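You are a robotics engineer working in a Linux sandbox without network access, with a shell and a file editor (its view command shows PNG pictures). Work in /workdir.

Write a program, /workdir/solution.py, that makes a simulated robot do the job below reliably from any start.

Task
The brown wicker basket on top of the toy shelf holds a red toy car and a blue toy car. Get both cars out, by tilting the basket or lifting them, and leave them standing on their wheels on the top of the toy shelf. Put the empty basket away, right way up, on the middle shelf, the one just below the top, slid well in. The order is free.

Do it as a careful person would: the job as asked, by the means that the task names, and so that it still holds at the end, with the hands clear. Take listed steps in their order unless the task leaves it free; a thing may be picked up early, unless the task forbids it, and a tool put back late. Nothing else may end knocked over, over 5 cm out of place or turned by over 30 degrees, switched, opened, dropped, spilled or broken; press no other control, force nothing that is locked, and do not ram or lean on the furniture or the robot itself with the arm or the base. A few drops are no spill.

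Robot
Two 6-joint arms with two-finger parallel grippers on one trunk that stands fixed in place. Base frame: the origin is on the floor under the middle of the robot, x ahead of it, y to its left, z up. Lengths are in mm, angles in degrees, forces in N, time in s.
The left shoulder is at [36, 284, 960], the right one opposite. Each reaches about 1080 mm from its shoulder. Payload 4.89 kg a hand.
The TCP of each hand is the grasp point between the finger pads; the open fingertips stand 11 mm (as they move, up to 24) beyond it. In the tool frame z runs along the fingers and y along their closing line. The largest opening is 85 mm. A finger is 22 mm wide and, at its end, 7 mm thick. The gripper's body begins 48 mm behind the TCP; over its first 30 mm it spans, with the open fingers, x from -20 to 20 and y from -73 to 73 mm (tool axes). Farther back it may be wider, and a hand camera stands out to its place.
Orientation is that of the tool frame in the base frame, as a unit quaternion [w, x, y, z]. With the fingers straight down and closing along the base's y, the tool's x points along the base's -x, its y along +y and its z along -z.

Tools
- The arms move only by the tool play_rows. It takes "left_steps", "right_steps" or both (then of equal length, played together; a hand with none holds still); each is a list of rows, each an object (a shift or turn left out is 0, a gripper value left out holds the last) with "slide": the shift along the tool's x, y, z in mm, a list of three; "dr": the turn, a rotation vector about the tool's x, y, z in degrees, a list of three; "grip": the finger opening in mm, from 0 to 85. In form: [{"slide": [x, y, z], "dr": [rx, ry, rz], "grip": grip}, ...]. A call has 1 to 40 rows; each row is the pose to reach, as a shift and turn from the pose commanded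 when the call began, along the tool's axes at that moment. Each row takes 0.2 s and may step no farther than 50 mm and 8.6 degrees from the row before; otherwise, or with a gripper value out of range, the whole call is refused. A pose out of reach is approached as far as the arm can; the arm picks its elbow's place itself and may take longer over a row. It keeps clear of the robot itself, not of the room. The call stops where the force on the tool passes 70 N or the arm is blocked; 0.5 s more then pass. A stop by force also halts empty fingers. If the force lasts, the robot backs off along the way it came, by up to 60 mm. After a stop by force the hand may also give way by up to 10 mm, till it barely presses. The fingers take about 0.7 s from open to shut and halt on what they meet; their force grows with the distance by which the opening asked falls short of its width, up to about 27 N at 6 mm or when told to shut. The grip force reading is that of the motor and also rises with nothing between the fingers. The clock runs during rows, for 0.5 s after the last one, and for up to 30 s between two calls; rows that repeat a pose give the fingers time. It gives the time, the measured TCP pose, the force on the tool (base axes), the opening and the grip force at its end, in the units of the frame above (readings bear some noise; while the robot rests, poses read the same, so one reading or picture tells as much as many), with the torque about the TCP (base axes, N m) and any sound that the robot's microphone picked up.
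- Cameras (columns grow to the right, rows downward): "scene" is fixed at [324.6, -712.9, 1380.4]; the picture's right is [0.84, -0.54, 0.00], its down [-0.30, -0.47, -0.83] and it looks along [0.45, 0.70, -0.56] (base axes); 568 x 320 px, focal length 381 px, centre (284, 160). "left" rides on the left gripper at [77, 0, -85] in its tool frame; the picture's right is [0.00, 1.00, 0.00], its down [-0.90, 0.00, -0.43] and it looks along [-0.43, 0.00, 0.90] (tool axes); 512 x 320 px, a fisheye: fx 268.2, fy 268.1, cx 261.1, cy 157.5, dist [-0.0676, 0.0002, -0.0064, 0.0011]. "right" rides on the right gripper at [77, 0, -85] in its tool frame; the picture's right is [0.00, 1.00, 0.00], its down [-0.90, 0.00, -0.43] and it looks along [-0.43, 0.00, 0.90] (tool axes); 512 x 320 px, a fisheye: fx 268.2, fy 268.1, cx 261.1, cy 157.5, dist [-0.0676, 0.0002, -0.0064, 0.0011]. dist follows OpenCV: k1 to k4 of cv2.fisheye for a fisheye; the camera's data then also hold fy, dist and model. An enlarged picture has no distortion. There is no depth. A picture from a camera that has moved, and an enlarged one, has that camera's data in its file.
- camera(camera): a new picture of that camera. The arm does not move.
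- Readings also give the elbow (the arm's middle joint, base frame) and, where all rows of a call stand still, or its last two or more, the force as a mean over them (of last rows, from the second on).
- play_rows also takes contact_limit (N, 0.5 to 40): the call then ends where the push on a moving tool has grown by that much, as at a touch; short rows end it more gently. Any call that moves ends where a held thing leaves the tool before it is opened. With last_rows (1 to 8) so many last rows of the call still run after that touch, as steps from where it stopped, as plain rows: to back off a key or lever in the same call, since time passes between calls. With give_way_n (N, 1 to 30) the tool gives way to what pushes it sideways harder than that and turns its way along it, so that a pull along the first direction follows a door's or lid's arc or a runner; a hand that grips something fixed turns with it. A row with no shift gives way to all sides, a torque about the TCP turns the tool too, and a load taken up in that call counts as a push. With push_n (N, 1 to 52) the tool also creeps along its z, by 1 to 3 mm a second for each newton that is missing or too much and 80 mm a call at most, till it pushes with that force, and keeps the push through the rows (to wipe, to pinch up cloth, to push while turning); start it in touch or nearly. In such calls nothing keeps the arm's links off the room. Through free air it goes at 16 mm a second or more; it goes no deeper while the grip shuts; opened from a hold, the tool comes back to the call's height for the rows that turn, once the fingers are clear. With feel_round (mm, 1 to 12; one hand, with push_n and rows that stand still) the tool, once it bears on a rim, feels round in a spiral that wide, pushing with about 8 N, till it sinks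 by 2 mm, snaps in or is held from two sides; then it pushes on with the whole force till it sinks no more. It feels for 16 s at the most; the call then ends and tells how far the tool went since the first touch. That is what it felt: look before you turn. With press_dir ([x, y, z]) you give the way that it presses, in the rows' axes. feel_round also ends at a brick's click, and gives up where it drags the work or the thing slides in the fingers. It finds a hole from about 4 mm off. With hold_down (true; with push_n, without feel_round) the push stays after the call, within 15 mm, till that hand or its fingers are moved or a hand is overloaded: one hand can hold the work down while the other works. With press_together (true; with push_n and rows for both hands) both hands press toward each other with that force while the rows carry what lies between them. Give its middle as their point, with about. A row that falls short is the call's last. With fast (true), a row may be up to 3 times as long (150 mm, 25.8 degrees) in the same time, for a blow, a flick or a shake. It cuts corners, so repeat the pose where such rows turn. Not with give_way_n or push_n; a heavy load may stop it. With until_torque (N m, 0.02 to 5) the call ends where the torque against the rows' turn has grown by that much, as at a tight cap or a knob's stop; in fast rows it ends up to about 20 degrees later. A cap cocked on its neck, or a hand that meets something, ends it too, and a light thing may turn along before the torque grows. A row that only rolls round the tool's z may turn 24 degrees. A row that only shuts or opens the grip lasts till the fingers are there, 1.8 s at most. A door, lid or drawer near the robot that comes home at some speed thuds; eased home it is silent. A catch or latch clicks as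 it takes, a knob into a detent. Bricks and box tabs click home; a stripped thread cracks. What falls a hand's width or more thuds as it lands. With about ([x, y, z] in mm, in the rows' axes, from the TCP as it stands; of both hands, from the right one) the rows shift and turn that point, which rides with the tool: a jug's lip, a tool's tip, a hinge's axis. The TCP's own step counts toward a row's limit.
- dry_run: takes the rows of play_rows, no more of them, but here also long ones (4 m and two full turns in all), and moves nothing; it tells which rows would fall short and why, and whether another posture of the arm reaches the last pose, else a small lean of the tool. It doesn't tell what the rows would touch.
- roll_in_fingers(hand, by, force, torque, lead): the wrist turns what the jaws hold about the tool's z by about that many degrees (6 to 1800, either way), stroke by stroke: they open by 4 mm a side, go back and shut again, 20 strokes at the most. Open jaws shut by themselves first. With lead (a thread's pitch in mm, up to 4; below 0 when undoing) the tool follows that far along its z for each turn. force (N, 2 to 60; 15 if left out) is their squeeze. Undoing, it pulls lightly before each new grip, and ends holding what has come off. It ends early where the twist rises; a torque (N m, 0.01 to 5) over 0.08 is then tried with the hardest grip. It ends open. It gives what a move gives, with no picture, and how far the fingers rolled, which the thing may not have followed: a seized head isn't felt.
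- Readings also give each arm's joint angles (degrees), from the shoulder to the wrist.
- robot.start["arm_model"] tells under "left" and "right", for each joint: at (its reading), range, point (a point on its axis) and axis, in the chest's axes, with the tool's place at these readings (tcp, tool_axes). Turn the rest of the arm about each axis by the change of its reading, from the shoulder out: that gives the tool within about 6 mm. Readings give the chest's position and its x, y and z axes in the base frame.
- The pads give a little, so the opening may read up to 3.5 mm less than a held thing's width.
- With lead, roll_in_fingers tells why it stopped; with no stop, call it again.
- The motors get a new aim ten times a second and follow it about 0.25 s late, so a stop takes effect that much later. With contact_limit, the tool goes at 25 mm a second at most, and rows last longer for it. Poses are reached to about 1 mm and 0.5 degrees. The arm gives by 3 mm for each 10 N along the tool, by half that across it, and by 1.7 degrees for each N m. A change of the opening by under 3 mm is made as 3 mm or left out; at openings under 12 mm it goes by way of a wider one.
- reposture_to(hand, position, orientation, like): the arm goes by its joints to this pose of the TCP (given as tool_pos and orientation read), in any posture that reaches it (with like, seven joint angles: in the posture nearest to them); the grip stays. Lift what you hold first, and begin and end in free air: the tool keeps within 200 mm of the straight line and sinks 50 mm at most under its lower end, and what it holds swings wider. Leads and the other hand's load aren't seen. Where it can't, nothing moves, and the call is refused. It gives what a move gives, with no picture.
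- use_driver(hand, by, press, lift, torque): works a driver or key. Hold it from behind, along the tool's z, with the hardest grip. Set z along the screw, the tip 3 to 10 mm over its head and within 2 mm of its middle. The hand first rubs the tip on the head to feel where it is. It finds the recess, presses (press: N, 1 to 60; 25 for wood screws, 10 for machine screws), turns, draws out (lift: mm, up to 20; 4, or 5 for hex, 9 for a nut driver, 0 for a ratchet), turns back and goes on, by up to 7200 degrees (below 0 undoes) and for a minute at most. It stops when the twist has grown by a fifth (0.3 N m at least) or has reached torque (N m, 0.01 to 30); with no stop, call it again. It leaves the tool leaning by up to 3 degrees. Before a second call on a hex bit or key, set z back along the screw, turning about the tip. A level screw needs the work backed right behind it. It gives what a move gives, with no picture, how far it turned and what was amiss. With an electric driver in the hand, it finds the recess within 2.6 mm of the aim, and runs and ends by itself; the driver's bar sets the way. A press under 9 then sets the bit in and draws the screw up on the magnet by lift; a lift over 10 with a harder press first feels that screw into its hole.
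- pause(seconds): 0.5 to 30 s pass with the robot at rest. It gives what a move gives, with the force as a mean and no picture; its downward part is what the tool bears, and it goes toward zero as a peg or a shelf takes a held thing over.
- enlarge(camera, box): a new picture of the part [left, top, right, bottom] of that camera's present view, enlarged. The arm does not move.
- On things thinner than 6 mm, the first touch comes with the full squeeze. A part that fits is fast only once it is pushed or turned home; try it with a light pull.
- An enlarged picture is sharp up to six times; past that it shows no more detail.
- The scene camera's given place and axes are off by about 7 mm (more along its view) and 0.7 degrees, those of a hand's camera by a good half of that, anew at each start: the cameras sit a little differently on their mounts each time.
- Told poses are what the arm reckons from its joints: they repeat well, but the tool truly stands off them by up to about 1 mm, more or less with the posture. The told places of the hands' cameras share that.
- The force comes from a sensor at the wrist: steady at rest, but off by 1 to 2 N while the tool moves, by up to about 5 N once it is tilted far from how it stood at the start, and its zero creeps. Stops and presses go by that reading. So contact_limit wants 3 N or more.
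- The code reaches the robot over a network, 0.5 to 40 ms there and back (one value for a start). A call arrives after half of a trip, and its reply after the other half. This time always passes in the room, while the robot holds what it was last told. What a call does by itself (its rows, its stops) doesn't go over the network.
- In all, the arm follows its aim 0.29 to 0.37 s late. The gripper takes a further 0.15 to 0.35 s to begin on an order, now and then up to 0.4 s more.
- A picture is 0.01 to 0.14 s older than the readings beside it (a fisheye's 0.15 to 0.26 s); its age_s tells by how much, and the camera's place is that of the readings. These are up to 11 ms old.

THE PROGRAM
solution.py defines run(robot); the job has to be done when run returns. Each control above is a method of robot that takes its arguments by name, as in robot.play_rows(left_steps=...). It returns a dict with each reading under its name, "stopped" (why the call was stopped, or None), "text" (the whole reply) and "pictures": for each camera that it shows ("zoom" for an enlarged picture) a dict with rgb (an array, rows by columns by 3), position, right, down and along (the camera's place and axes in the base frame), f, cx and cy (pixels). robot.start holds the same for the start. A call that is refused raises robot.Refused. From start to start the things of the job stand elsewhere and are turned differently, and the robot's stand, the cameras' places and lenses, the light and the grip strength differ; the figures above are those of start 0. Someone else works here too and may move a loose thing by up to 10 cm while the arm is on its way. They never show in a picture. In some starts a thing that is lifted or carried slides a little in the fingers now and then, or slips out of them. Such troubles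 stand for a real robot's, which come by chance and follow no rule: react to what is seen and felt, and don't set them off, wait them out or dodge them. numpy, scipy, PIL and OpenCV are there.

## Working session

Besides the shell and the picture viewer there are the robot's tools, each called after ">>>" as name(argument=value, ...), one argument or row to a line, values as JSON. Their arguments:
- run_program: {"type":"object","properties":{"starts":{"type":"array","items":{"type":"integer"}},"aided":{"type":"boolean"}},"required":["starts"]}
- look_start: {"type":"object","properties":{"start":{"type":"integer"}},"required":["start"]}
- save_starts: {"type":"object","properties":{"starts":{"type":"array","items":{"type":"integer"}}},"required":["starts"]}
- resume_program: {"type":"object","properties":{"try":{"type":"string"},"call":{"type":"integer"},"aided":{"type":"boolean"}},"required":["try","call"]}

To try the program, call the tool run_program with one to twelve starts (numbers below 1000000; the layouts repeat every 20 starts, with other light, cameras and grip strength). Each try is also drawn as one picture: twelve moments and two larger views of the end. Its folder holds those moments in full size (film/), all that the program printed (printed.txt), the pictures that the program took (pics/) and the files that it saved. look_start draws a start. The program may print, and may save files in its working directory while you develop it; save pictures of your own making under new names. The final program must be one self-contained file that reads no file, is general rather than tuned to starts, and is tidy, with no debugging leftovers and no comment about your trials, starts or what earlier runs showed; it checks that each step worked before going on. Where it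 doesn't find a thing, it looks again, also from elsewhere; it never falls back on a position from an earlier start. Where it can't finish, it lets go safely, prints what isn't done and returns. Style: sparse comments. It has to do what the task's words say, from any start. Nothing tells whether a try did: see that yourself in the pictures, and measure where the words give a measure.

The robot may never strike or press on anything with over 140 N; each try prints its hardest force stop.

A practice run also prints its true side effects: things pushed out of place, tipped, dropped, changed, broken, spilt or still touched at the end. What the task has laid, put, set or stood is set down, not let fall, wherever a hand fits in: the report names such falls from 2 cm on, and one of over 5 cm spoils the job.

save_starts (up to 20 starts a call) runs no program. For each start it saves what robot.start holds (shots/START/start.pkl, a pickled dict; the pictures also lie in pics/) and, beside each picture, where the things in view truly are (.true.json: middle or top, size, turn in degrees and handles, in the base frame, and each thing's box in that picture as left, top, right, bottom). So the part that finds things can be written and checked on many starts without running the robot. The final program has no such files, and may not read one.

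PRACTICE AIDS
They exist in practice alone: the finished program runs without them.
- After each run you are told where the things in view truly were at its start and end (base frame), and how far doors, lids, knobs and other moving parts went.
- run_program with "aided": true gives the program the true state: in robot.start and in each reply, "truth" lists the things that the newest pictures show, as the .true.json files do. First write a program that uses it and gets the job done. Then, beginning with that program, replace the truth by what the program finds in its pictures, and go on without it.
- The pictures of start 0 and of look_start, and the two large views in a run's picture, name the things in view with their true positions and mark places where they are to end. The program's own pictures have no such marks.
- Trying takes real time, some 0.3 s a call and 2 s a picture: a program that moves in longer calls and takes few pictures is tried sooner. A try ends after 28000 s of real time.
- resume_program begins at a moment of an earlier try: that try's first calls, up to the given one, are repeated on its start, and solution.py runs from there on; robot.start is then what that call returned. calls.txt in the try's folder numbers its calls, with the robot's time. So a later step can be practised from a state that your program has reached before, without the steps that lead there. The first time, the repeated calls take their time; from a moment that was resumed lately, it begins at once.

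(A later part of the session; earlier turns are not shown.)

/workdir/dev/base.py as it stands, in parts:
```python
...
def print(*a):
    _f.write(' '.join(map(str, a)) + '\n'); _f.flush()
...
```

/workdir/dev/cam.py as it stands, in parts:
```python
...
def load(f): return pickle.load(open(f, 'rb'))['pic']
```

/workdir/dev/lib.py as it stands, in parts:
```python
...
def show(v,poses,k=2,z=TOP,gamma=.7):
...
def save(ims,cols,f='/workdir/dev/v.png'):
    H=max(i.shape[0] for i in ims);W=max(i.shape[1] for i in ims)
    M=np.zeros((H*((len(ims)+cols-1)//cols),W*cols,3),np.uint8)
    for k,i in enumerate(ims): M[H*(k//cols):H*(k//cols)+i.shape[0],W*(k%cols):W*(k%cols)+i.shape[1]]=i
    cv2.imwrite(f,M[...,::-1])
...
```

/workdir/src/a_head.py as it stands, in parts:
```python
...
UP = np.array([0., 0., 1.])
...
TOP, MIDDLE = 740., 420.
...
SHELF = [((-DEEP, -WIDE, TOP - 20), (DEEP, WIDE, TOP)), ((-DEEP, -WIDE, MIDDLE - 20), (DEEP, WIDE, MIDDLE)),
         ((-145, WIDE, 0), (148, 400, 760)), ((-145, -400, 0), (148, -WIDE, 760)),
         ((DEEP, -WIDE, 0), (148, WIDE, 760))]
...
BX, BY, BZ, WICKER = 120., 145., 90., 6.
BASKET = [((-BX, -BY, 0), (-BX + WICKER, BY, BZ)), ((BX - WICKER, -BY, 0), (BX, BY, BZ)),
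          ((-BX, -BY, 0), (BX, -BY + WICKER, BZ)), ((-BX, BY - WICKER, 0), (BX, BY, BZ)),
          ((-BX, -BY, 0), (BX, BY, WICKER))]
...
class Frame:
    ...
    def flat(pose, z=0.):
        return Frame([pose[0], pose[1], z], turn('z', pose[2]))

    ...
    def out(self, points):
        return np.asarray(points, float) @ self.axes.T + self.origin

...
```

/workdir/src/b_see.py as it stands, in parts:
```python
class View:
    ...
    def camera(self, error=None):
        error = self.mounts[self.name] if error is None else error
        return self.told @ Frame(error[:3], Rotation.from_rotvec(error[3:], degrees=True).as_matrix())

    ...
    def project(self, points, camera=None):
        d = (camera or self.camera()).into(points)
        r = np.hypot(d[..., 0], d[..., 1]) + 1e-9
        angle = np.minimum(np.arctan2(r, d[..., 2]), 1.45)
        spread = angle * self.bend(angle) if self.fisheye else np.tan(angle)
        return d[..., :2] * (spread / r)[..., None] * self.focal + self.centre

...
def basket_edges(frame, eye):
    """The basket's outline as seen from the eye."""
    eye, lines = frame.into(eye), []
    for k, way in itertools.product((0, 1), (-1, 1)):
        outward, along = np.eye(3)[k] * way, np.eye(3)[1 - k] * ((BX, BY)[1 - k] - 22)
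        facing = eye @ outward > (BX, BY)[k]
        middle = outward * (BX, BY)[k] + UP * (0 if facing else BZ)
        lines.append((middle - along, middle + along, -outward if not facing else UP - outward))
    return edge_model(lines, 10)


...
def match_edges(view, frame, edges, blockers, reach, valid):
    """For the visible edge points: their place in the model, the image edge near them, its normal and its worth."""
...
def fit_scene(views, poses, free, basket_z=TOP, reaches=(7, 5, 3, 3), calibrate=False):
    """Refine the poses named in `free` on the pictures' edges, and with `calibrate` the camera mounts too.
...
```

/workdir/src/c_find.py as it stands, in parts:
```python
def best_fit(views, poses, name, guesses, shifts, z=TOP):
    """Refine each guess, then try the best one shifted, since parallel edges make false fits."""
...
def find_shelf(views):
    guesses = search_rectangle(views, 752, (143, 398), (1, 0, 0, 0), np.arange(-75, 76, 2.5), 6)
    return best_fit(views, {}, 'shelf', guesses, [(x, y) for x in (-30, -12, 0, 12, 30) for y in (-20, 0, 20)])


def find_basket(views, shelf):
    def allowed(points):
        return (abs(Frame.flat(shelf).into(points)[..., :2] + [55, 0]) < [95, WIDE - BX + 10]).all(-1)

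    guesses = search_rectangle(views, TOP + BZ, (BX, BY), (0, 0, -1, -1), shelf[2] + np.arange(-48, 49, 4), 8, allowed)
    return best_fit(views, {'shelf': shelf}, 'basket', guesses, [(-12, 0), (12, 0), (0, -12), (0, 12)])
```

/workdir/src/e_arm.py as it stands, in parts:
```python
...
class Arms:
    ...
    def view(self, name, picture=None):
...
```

>>> run_program(
  starts=[0,1,3,7,9,11,15,16,21,29,36,38],
  aided=true,
)

```text
start 0: the program ran to its end; ended at 29 s after 28 calls; force stops 0; side effects: none; picture: runs/012_start0/film.png
truly, at the start (base frame, mm): toy car middle [812.0, -8.0, 766.0], turned -45.0 degrees; toy shelf top shelf top [831.0, 53.0, 740.0], turned -45.0 degrees; toy car middle [897.0, -93.0, 766.0], turned -45.0 degrees; apple basket middle [854.0, -51.0, 785.0], turned 45.0 degrees; toy shelf second shelf top [831.0, 53.0, 420.0], turned -45.0 degrees; letter block middle [619.0, 305.0, 760.0], turned -22.0 degrees
truly, at the end (base frame, mm): toy car middle [812.0, -8.0, 766.0], turned -45.0 degrees; toy shelf top shelf top [831.0, 53.0, 740.0], turned -45.0 degrees; toy car middle [897.0, -93.0, 766.0], turned -45.0 degrees; apple basket middle [854.0, -51.0, 785.0], turned 45.0 degrees; toy shelf second shelf top [831.0, 53.0, 420.0], turned -45.0 degrees; letter block middle [619.0, 305.0, 760.0], turned -22.0 degrees

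start 1: the program ran to its end; ended at 31 s after 28 calls; force stops 0; side effects: none; picture: runs/012_start1/film.png
truly, at the start (base frame, mm): toy car middle [752.0, -68.0, 766.0], turned -45.0 degrees; toy shelf top shelf top [760.0, -18.0, 740.0], turned -45.0 degrees; toy car middle [837.0, -153.0, 766.0], turned -45.0 degrees; apple basket middle [795.0, -110.0, 785.0], turned 45.0 degrees; toy shelf second shelf top [760.0, -18.0, 420.0], turned -45.0 degrees; letter block middle [559.0, 245.0, 760.0], turned -22.0 degrees
truly, at the end (base frame, mm): toy car middle [752.0, -68.0, 766.0], turned -45.0 degrees; toy car middle [837.0, -153.0, 766.0], turned -45.0 degrees; apple basket middle [795.0, -110.0, 785.0], turned 45.0 degrees; toy shelf second shelf top [760.0, -18.0, 420.0], turned -45.0 degrees; letter block middle [559.0, 245.0, 760.0], turned -22.0 degrees

start 3: the program ran to its end; ended at 32 s after 28 calls; force stops 0; side effects: none; picture: runs/012_start3/film.png
truly, at the start (base frame, mm): toy car middle [720.0, -166.0, 766.0], turned -90.0 degrees; toy shelf top shelf top [725.0, -100.0, 740.0], turned -90.0 degrees; toy car middle [720.0, -286.0, 766.0], turned -90.0 degrees; apple basket middle [720.0, -226.0, 785.0], turned 0.0 degrees; letter block middle [806.0, 192.0, 760.0], turned -67.0 degrees; family room light switch middle [867.0, 230.0, 1173.0], turned to 25.0 degrees (shut -25.0, open 25.0)
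truly, at the end (base frame, mm): toy car middle [720.0, -166.0, 766.0], turned -90.0 degrees; toy shelf top shelf top [725.0, -100.0, 740.0], turned -90.0 degrees; toy car middle [720.0, -286.0, 766.0], turned -90.0 degrees; apple basket middle [720.0, -226.0, 785.0], turned 0.0 degrees; letter block middle [806.0, 192.0, 760.0], turned -67.0 degrees
truly, parts that move: family room light switch turns from -25 (shut) to 25 (open) degrees: 25 at the start, 25 to 25 on the way, 25 at the end

start 7: the program ran to its end; ended at 33 s after 28 calls; force stops 0; side effects: none; picture: runs/012_start7/film.png
truly, at the start (base frame, mm): toy car middle [720.0, -169.0, 766.0], turned -90.0 degrees; toy shelf top shelf top [725.0, -50.0, 740.0], turned -90.0 degrees; toy car middle [720.0, -289.0, 766.0], turned -90.0 degrees; apple basket middle [720.0, -229.0, 785.0], turned 0.0 degrees; toy shelf second shelf top [725.0, -50.0, 420.0], turned -90.0 degrees; letter block middle [806.0, 189.0, 760.0], turned -67.0 degrees
truly, at the end (base frame, mm): toy car middle [720.0, -169.0, 766.0], turned -90.0 degrees; toy car middle [720.0, -289.0, 766.0], turned -90.0 degrees; apple basket middle [720.0, -229.0, 785.0], turned 0.0 degrees; toy shelf second shelf top [725.0, -50.0, 420.0], turned -90.0 degrees; letter block middle [806.0, 189.0, 760.0], turned -67.0 degrees

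start 9: the program ran to its end; ended at 30 s after 28 calls; force stops 0; side effects: none; picture: runs/012_start9/film.png
truly, at the start (base frame, mm): toy car middle [720.0, -145.0, 766.0], turned -90.0 degrees; toy shelf top shelf top [725.0, -50.0, 740.0], turned -90.0 degrees; toy car middle [720.0, -265.0, 766.0], turned -90.0 degrees; apple basket middle [720.0, -205.0, 785.0], turned 0.0 degrees; letter block middle [806.0, 213.0, 760.0], turned -67.0 degrees
truly, at the end (base frame, mm): toy car middle [720.0, -145.0, 766.0], turned -90.0 degrees; toy shelf top shelf top [725.0, -50.0, 740.0], turned -90.0 degrees; toy car middle [720.0, -265.0, 766.0], turned -90.0 degrees; apple basket middle [720.0, -205.0, 785.0], turned 0.0 degrees; letter block middle [806.0, 213.0, 760.0], turned -67.0 degrees

start 11: the program ran to its end; ended at 31 s after 28 calls; force stops 0; side effects: none; picture: runs/012_start11/film.png
truly, at the start (base frame, mm): toy car middle [820.0, 0.0, 766.0], turned -45.0 degrees; toy shelf top shelf top [831.0, 53.0, 740.0], turned -45.0 degrees; toy car middle [905.0, -85.0, 766.0], turned -45.0 degrees; apple basket middle [863.0, -42.0, 785.0], turned 45.0 degrees; toy shelf second shelf top [831.0, 53.0, 420.0], turned -45.0 degrees; letter block middle [628.0, 314.0, 760.0], turned -22.0 degrees
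truly, at the end (base frame, mm): toy car middle [820.0, 0.0, 766.0], turned -45.0 degrees; toy shelf top shelf top [831.0, 53.0, 740.0], turned -45.0 degrees; toy car middle [905.0, -85.0, 766.0], turned -45.0 degrees; apple basket middle [863.0, -42.0, 785.0], turned 45.0 degrees; toy shelf second shelf top [831.0, 53.0, 420.0], turned -45.0 degrees; letter block middle [628.0, 314.0, 760.0], turned -22.0 degrees; family room light switch middle [698.0, 387.0, 1173.0], turned to 25.0 degrees (shut -25.0, open 25.0)
truly, parts that move: family room light switch turns from -25 (shut) to 25 (open) degrees: 25 at the start, 25 to 25 on the way, 25 at the end

start 15: the program ran to its end; ended at 35 s after 28 calls; force stops 0; side effects: none; picture: runs/012_start15/film.png
truly, at the start (base frame, mm): toy car middle [720.0, -201.0, 766.0], turned -90.0 degrees; toy shelf top shelf top [725.0, -50.0, 740.0], turned -90.0 degrees; toy car middle [720.0, -321.0, 766.0], turned -90.0 degrees; apple basket middle [720.0, -261.0, 785.0], turned 0.0 degrees; family room light switch middle [867.0, 280.0, 1173.0], turned to 25.0 degrees (shut -25.0, open 25.0); letter block middle [806.0, 157.0, 760.0], turned -67.0 degrees
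truly, at the end (base frame, mm): toy car middle [720.0, -201.0, 766.0], turned -90.0 degrees; toy shelf top shelf top [725.0, -50.0, 740.0], turned -90.0 degrees; toy car middle [720.0, -321.0, 766.0], turned -90.0 degrees; apple basket middle [720.0, -261.0, 785.0], turned 0.0 degrees; letter block middle [806.0, 157.0, 760.0], turned -67.0 degrees
truly, parts that move: family room light switch turns from -25 (shut) to 25 (open) degrees: 25 at the start, 25 to 25 on the way, 25 at the end

start 16: the program ran to its end; ended at 31 s after 28 calls; force stops 0; side effects: none; picture: runs/012_start16/film.png
truly, at the start (base frame, mm): toy car middle [814.0, -6.0, 766.0], turned -45.0 degrees; toy car middle [899.0, -91.0, 766.0], turned -45.0 degrees; apple basket middle [856.0, -49.0, 785.0], turned 45.0 degrees; toy shelf second shelf top [831.0, 53.0, 420.0], turned -45.0 degrees; letter block middle [622.0, 308.0, 760.0], turned -22.0 degrees
truly, at the end (base frame, mm): toy car middle [814.0, -6.0, 766.0], turned -45.0 degrees; toy car middle [899.0, -91.0, 766.0], turned -45.0 degrees; apple basket middle [856.0, -49.0, 785.0], turned 45.0 degrees; toy shelf second shelf top [831.0, 53.0, 420.0], turned -45.0 degrees; letter block middle [622.0, 308.0, 760.0], turned -22.0 degrees

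start 21: the program ran to its end; ended at 30 s after 28 calls; force stops 0; side effects: none; picture: runs/012_start21/film.png
truly, at the start (base frame, mm): toy car middle [752.0, -68.0, 766.0], turned -45.0 degrees; toy shelf top shelf top [760.0, -17.0, 740.0], turned -45.0 degrees; toy car middle [837.0, -152.0, 766.0], turned -45.0 degrees; apple basket middle [795.0, -110.0, 785.0], turned 45.0 degrees; toy shelf second shelf top [760.0, -17.0, 420.0], turned -45.0 degrees; letter block middle [559.0, 246.0, 760.0], turned -22.0 degrees
truly, at the end (base frame, mm): toy car middle [752.0, -68.0, 766.0], turned -45.0 degrees; toy car middle [837.0, -152.0, 766.0], turned -45.0 degrees; apple basket middle [795.0, -110.0, 785.0], turned 45.0 degrees; toy shelf second shelf top [760.0, -17.0, 420.0], turned -45.0 degrees; letter block middle [559.0, 246.0, 760.0], turned -22.0 degrees

start 29: the program ran to its end; ended at 30 s after 28 calls; force stops 0; side effects: none; picture: runs/012_start29/film.png
truly, at the start (base frame, mm): toy car middle [720.0, -145.0, 766.0], turned -90.0 degrees; toy shelf top shelf top [725.0, -50.0, 740.0], turned -90.0 degrees; toy car middle [720.0, -265.0, 766.0], turned -90.0 degrees; apple basket middle [720.0, -205.0, 785.0], turned 0.0 degrees; letter block middle [806.0, 213.0, 760.0], turned -67.0 degrees
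truly, at the end (base frame, mm): toy car middle [720.0, -145.0, 766.0], turned -90.0 degrees; toy shelf top shelf top [725.0, -50.0, 740.0], turned -90.0 degrees; toy car middle [720.0, -265.0, 766.0], turned -90.0 degrees; apple basket middle [720.0, -205.0, 785.0], turned 0.0 degrees; letter block middle [806.0, 213.0, 760.0], turned -67.0 degrees

start 36: the program ran to its end; ended at 32 s after 28 calls; force stops 0; side effects: none; picture: runs/012_start36/film.png
truly, at the start (base frame, mm): toy car middle [814.0, -6.0, 766.0], turned -45.0 degrees; toy shelf top shelf top [831.0, 53.0, 740.0], turned -45.0 degrees; toy car middle [899.0, -91.0, 766.0], turned -45.0 degrees; apple basket middle [856.0, -49.0, 785.0], turned 45.0 degrees; toy shelf second shelf top [831.0, 53.0, 420.0], turned -45.0 degrees; letter block middle [622.0, 308.0, 760.0], turned -22.0 degrees
truly, at the end (base frame, mm): toy car middle [814.0, -6.0, 766.0], turned -45.0 degrees; toy shelf top shelf top [831.0, 53.0, 740.0], turned -45.0 degrees; toy car middle [899.0, -91.0, 766.0], turned -45.0 degrees; apple basket middle [856.0, -49.0, 785.0], turned 45.0 degrees; toy shelf second shelf top [831.0, 53.0, 420.0], turned -45.0 degrees; letter block middle [622.0, 308.0, 760.0], turned -22.0 degrees

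start 38: the program ran to its end; ended at 31 s after 28 calls; force stops 0; side effects: none; picture: runs/012_start38/film.png
truly, at the start (base frame, mm): toy car middle [814.0, -6.0, 766.0], turned -45.0 degrees; toy shelf top shelf top [831.0, 53.0, 740.0], turned -45.0 degrees; toy car middle [899.0, -91.0, 766.0], turned -45.0 degrees; apple basket middle [856.0, -48.0, 785.0], turned 45.0 degrees; toy shelf second shelf top [831.0, 53.0, 420.0], turned -45.0 degrees; letter block middle [621.0, 308.0, 760.0], turned -22.0 degrees
truly, at the end (base frame, mm): toy car middle [814.0, -6.0, 766.0], turned -45.0 degrees; toy shelf top shelf top [831.0, 53.0, 740.0], turned -45.0 degrees; toy car middle [899.0, -91.0, 766.0], turned -45.0 degrees; apple basket middle [856.0, -48.0, 785.0], turned 45.0 degrees; toy shelf second shelf top [831.0, 53.0, 420.0], turned -45.0 degrees; letter block middle [621.0, 308.0, 760.0], turned -22.0 degrees
```

```bash
cd /workdir; cat runs/012_start11/log.txt runs/012_start15/log.txt; cat >> dev/lib.py <<'E'
def load_view(f,mounts):
    d=pickle.load(open(f,'rb')); c=d['cam']
    class R: start=d['readings']
    A=Arms(R); A.mounts=mounts
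    return A.view(c,d['pic']),d
def load_start(f,mounts):
    d=pickle.load(open(f,'rb'))
    class R: start=d
    A=Arms(R); A.mounts=mounts
    return [A.view(c,d['pictures'][c]) for c in mounts],d
def truth_poses(T):
    th={}
    for t in T:
        if 'shelf' in t['name']: th['shelf']=np.array([*t['top'][:2],t['yaw']+90])
        if 'basket' in t['name']: th['basket']=np.array([*t['centre'][:2],t['yaw']])
    return th
def new_mounts(): return {c:np.zeros(6) for c in ('left','right','scene')}
E
cat > dev/t11.py <<'E'
exec(open('dev/lib.py').read())
import sys
run=sys.argv[1]; m=new_mounts()
V,d=load_start(f'runs/{run}/start.pkl',m); th=truth_poses(d['truth'])
W=[load_view(f,m) for f in sorted(glob.glob(f'runs/{run}/v*.pkl'))]
p,s=fit_scene(V+[w for w,_ in W[:3]],th,['shelf','basket'],calibrate=True); print(p['shelf']-th['shelf'],p['basket']-th['basket'],s,m)
save([show(w,th,1.1,gamma=1) for w,dd in W if dd['tag'] not in('near','deep')][:12],3)
E
python3 dev/t11.py 012_start11
```

```text
right [-20, -165, 790] 28 27.177393300864537 [ 888.5 -122.9 1011.8]
left [0, 200, 770] 20 57.946380581219344 [666.8 171.6 998.5]
gap [188.8] True
True
True
True
True
True
right [-44.5 -89.8 785. ] 20 15.629366450483417 [ 840.2  -64.8 1013.5]
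True
right [-20, -165, 790] 12 80.52142373690708 [ 704.9 -215.  1020.8]
left [0, 200, 770] 12 60.52142373690708 [ 724.9  150.  1000.8]
gap [183.5] True
True
True
True
True
True
right [  -5. -211.  785.] 12 65.52142373690708 [ 719.9 -261.  1015.8]
True
[-1.2  0.2  0.3] [ 2.5  2.4 -0.3] {'shelf': np.float32(0.8194382), 'basket': np.float32(0.7698958)} {'left': array([ 3.1,  5.3, -3.8, -0. ,  0.1, -0.1]), 'right': array([-0.3, -0.4, -5. ,  0.1,  0.3, -0.1]), 'scene': array([-3.3,  5.4, -4.1, -0.1, -0.3, -0.9])}
```

View /workdir/dev/v.png

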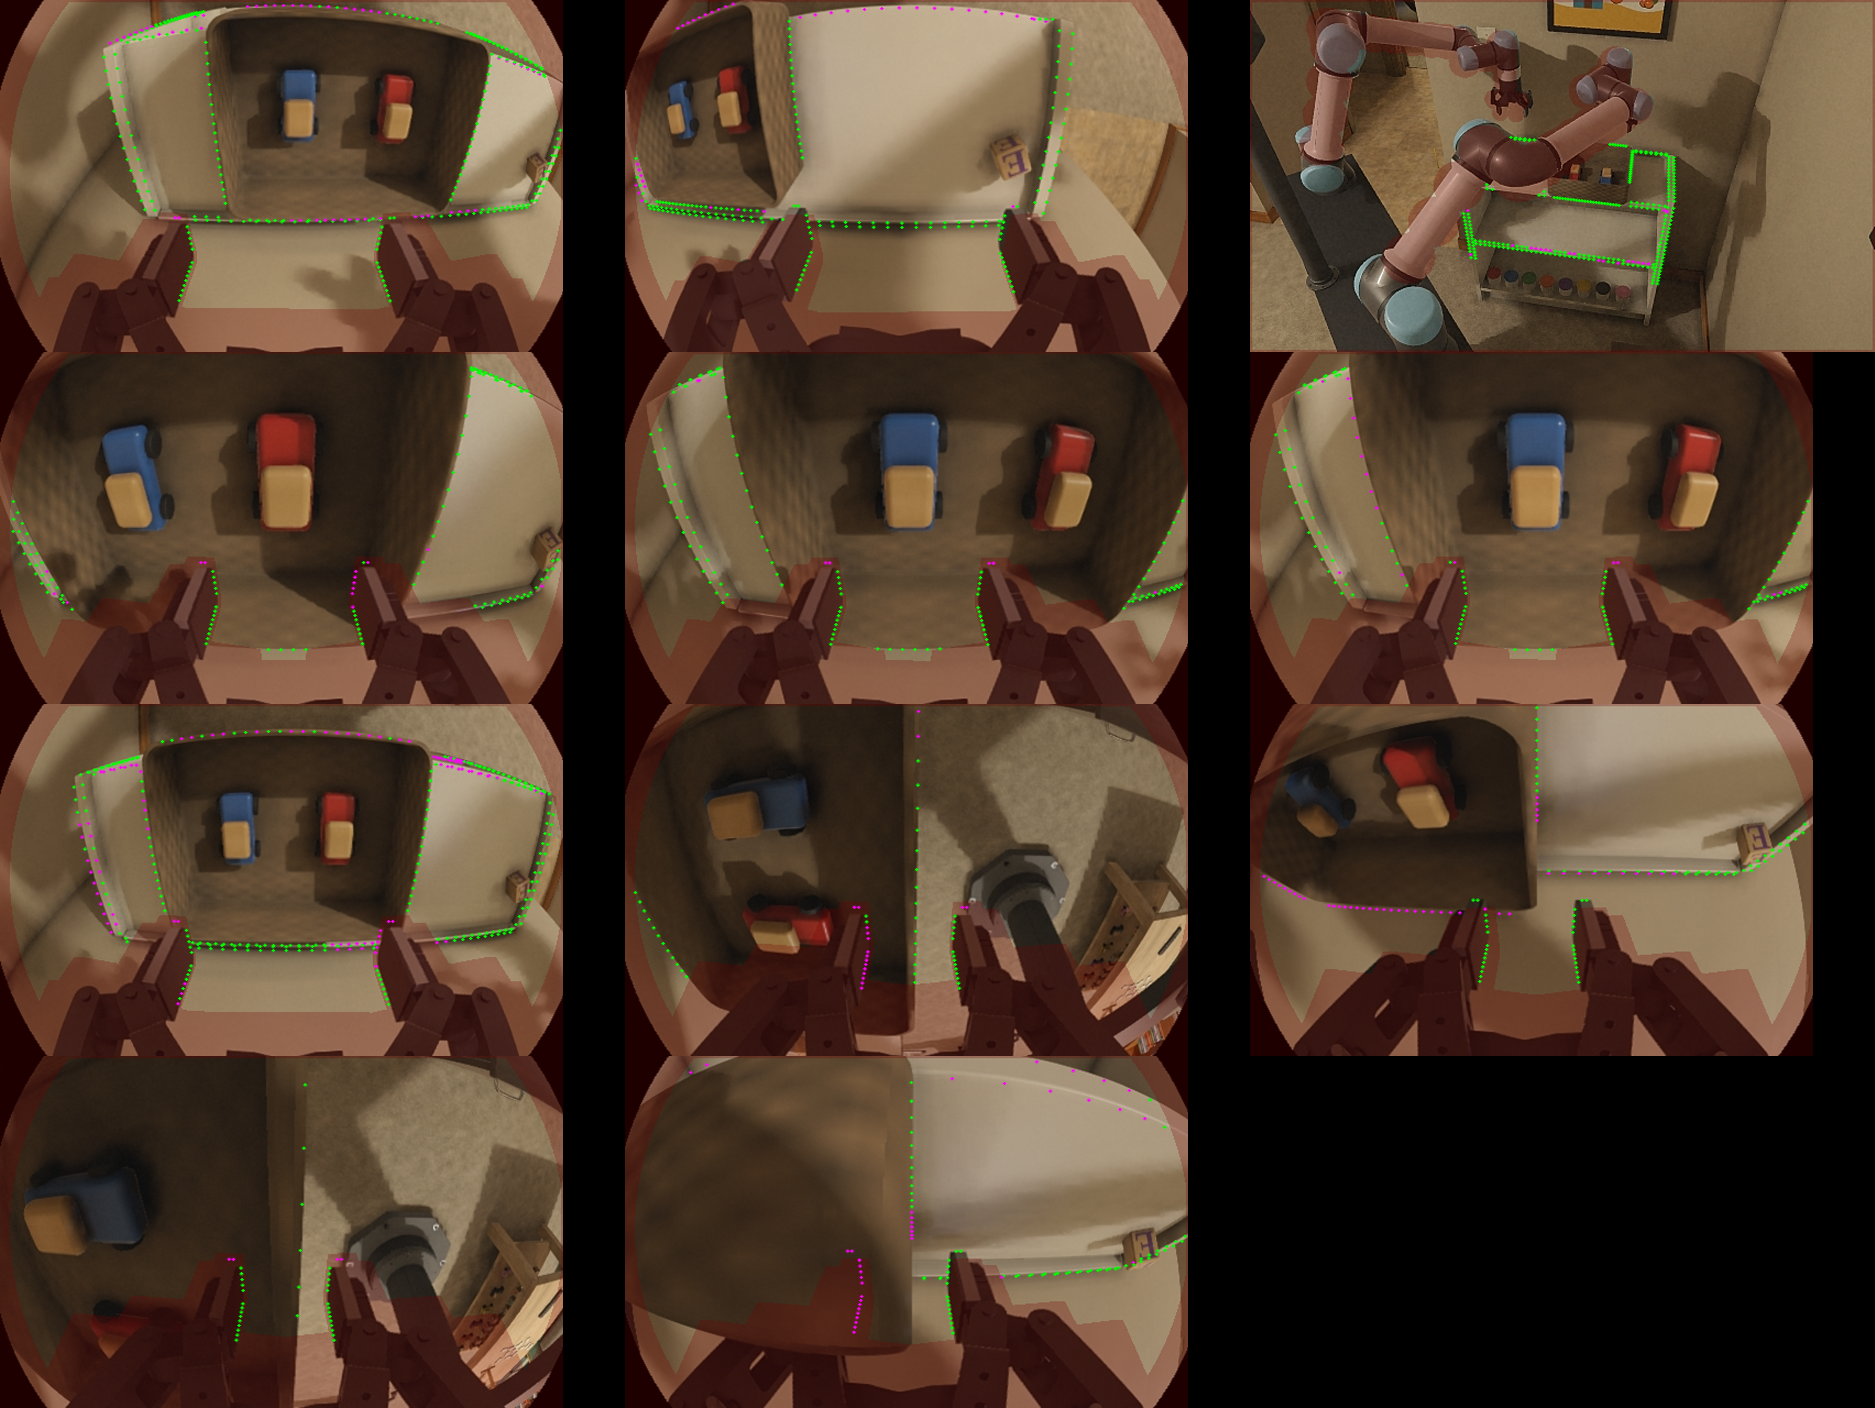

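```bash
cd /workdir; cat > dev/t12.py <<'E'
exec(open('dev/lib.py').read())
D=[]
for run in sorted(glob.glob('runs/012_*')):
    m=new_mounts(); V,d=load_start(f'{run}/start.pkl',m); th=truth_poses(d['truth'])
    W=[load_view(f,m) for f in sorted(glob.glob(f'{run}/v*.pkl'))]
    p,s=fit_scene(V+[w for w,dd in W if dd['tag'].startswith('over')],th,['shelf'],calibrate=True,reaches=(4,3,3))
    print(run,p['shelf']-th['shelf'])
    B=Frame.flat(th['basket'],TOP); S=Frame.flat(th['shelf'])
    for v,dd in W+[(v,{'tag':'start'}) for v in V]:
        e=basket_edges(B,v.camera().origin)
        P,T,N,Wt,O=match_edges(v,B,e,[(S,SHELF),(B,BASKET)],5,v.valid)
        for pt,t,n,w in zip(P,T,N,Wt):
            k=0 if abs(abs(pt[0])-BX)<.1 else 1; out=np.eye(3)[k]*np.sign(pt[k])
            a=v.project(B.out(pt)); g=(v.project(B.out(pt+out))-a)@n; gz=(v.project(B.out(pt+UP))-a)@n
            if w>.5: D.append((k,np.sign(pt[k]),pt[2],(t-a)@n,g,gz,v.name=='scene'))
D=np.array(D,float)
for z in (0,90):
  for k in (0,1):
    for s in (-1,1):
        d=D[(D[:,0]==k)&(D[:,1]==s)&(D[:,2]==z)&(D[:,6]==0)]
        if len(d)<20: continue
        r=least_squares(lambda x:d[:,3]-d[:,4:6]@x,[0,0],loss='cauchy',f_scale=.7)
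        print(z,k,s,len(d),r.x,np.median(d[:,3]/d[:,4]))
E
python3 dev/t12.py
```

```text
runs/012_start0 [-1.4 -0.9  0.2]
runs/012_start1 [-2.5  1.6  0.2]
runs/012_start11 [-2.2 -1.5  0.6]
runs/012_start15 [ 0.4 -1.4 -0.1]
runs/012_start16 [-1.5 -0.1 -0.1]
runs/012_start21 [ 0.4 -0.6  0.3]
runs/012_start29 [ 0.2 -4.8 -0.1]
runs/012_start3 [-0.6  0.2  0.1]
runs/012_start36 [-2.4 -0.1 -0.1]
runs/012_start38 [-1.2 -1.4  0.2]
runs/012_start7 [ 1.   1.8 -0.4]
runs/012_start9 [0.7 0.7 0.2]
0 0 -1 697 [-1.4  2.5] -2.0503164289371045
0 1 -1 51 [-1.3  3.1] -1.831622704090249
0 1 1 556 [-0.   3.4] -0.7188765918877733
90 0 -1 847 [ -0.5 -11.8] -2.294210907526408
90 0 1 1177 [ 2.7 -2. ] 0.37847004204640783
90 1 -1 1235 [ 0.2 -1.3] -0.883127374298179
90 1 1 1241 [-0.7 -1.2] -1.6901765652299552
```

```bash
cd /workdir; python3 - <<'E'
p='/workdir/src/b_see.py'; s=open(p).read()
s=s.replace("middle = outward * (BX, BY)[k] + UP * (0 if facing else BZ)","middle = outward * ((BX, BY)[k] - 1) + UP * (3 if facing else BZ - 1)")
s=s.replace("lines.append((middle - along, middle + along, -outward if not facing else UP - outward))","lines.append((middle - along, middle + along, UP * facing - outward))")
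open(p,'w').write(s)
E
cat > dev/t13.py <<'E'
exec(open('dev/lib.py').read())
for run in sorted(glob.glob('runs/012_*')):
    t=time.time()
    m=new_mounts(); V,d=load_start(f'{run}/start.pkl',m); th=truth_poses(d['truth'])
    W=[load_view(f,m) for f in sorted(glob.glob(f'{run}/v*.pkl'))]
    O=[w for w,dd in W if dd['tag']=='over']
    sh,a=find_shelf(V)
    for _ in range(2):
        sh,a=best_fit(V+O,{},'shelf',[sh],[(x,y) for x in (-12,0,12) for y in (-20,0,20)])
        sh=fit_scene(V+O,{'shelf':sh},['shelf'],calibrate=True)[0]['shelf']
    b,c=find_basket(O,sh)
    p,sup=fit_scene(V+O,{'shelf':sh,'basket':b},['shelf','basket'],calibrate=True,reaches=(4,3,3))
    b2,c2=find_basket([w for w,dd in W if dd['tag']=='over2'],p['shelf'])
    out=[]
    for tag in ('bhover','bdeep'):
        q,s=fit_scene([w for w,dd in W if dd['tag']==tag],p,['basket'],reaches=(10,6,4)); out+=[q['basket']-th['basket'],'%.2f'%s['basket']]
    print(run[9:],sh-th['shelf'],'%.2f'%a,b-th['basket'],'%.2f'%c,'|',p['shelf']-th['shelf'],p['basket']-th['basket'],'%.2f %.2f'%tuple(sup.values()),'|',b2-th['basket'],'%.2f'%c2,'|',*out,round(time.time()-t))
    pickle.dump((m,p),open(f'{run}/cal.pk','wb'))
E
python3 dev/t13.py
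```

```text
start0 [-2.  -0.9  0.1] 0.70 [6.  1.  4.1] 0.00 | [-2.1 -0.9  0. ] [6.  1.  4.1] 0.78 0.00 | [ 6.  1. -4.] 0.00 | [6.  1.  4.1] 0.00 [6.  1.  4.1] 0.00 10
start1 [-10.2  -4.3   0.8] 0.73 [ 0.  -5.   0.8] 0.00 | [-9.4 -3.4  0.8] [ 0.  -5.   0.8] 0.79 0.00 | [0.  0.  0.8] 0.00 | [ 0.  -5.   0.8] 0.00 [ 0.  -5.   0.8] 0.00 9
start11 [-4.8 -3.4 -0.8] 0.74 [7.  7.  3.2] 0.00 | [-4.4 -3.1 -0.7] [7.  7.  3.2] 0.79 0.00 | [ 2.   2.  -0.7] 0.00 | [7.  7.  3.2] 0.00 [7.  7.  3.2] 0.00 8
start15 [-0.7  0.2  0.1] 0.81 [10.   1.   0.1] 0.00 | [-0.7  0.2  0.1] [10.   1.   0.1] 0.87 0.00 | [10.   1.   0.1] 0.00 | [10.   1.   0.1] 0.00 [10.   1.   0.1] 0.00 10
start16 [-8.4  6.9 -0.1] 0.68 [14.  14.   3.9] 0.00 | [-7.4  5.9 -0. ] [14.  14.   3.9] 0.72 0.00 | [-1.  4.  4.] 0.00 | [14.  14.   3.9] 0.00 [14.  14.   3.9] 0.00 11
start21 [-2.1 -0.4 -0.1] 0.72 [10.  10.   3.9] 0.00 | [-2.1 -0.4 -0.1] [10.  10.   3.9] 0.77 0.00 | [ 5.   0.  -4.1] 0.00 | [10.  10.   3.9] 0.00 [10.  10.   3.9] 0.00 10
start29 [ 0.4 -1.6  0. ] 0.77 [5. 0. 0.] 0.00 | [ 0.3 -1.1  0. ] [5. 0. 0.] 0.82 0.00 | [10.  0.  0.] 0.00 | [5. 0. 0.] 0.00 [5. 0. 0.] 0.00 10
start3 [-0.7 -0.5 -0. ] 0.78 [ 5.  1. -0.] 0.00 | [-0.8 -0.6 -0. ] [ 5.  1. -0.] 0.81 0.00 | [ 5.  1. -0.] 0.00 | [ 5.  1. -0.] 0.00 [ 5.  1. -0.] 0.00 10
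start36 [  4.8 -18.9  -0.5] 0.71 [  4.  -11.    3.5] 0.00 | [  4.7 -20.1  -0.5] [  4.  -11.    3.5] 0.75 0.00 | [ 9.  -1.  -4.5] 0.00 | [  4.  -11.    3.5] 0.00 [  4.  -11.    3.5] 0.00 8
start38 [-0.3 -0.9  0.3] 0.71 [19.  13.   4.3] 0.00 | [-0.6 -1.   0.2] [19.  13.   4.3] 0.72 0.00 | [ 4.  -2.  -3.8] 0.00 | [19.  13.   4.3] 0.00 [19.  13.   4.3] 0.00 9
start7 [ 1.  76.9 -0.3] 0.54 [ 5.  -6.  -0.3] 0.00 | [ 0.7 76.4 -0.3] [ 5.  -6.  -0.3] 0.62 0.00 | [  5.  -11.   -0.3] 0.00 | [ 5.  -6.  -0.3] 0.00 [ 5.  -6.  -0.3] 0.00 10
start9 [0.2 0.1 0.1] 0.79 [5.  0.  0.1] 0.00 | [ 0.3 -0.2  0.1] [5.  0.  0.1] 0.84 0.00 | [5.  5.  0.1] 0.00 | [5.  0.  0.1] 0.00 [5.  0.  0.1] 0.00 8
```

```bash
cd /workdir; cat > dev/t14.py <<'E'
exec(open('dev/lib.py').read())
import sys
ims=[]
for run in sys.argv[1:]:
    run='runs/012_start'+run
    m=new_mounts(); V,d=load_start(f'{run}/start.pkl',m); th=truth_poses(d['truth'])
    W=[load_view(f,m) for f in sorted(glob.glob(f'{run}/v*.pkl'))]
    O=[w for w,dd in W if dd['tag']=='over']
    p,s=fit_scene(V+O,th,['shelf'],calibrate=True,reaches=(4,3,3)); print(s)
    ims+=[show(v,p,1.15,gamma=.8) for v in V+O]
save(ims,3)
E
python3 dev/t14.py 7 36
```

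```text
{'shelf': np.float32(0.70404416)}
{'shelf': np.float32(0.70086384)}
```

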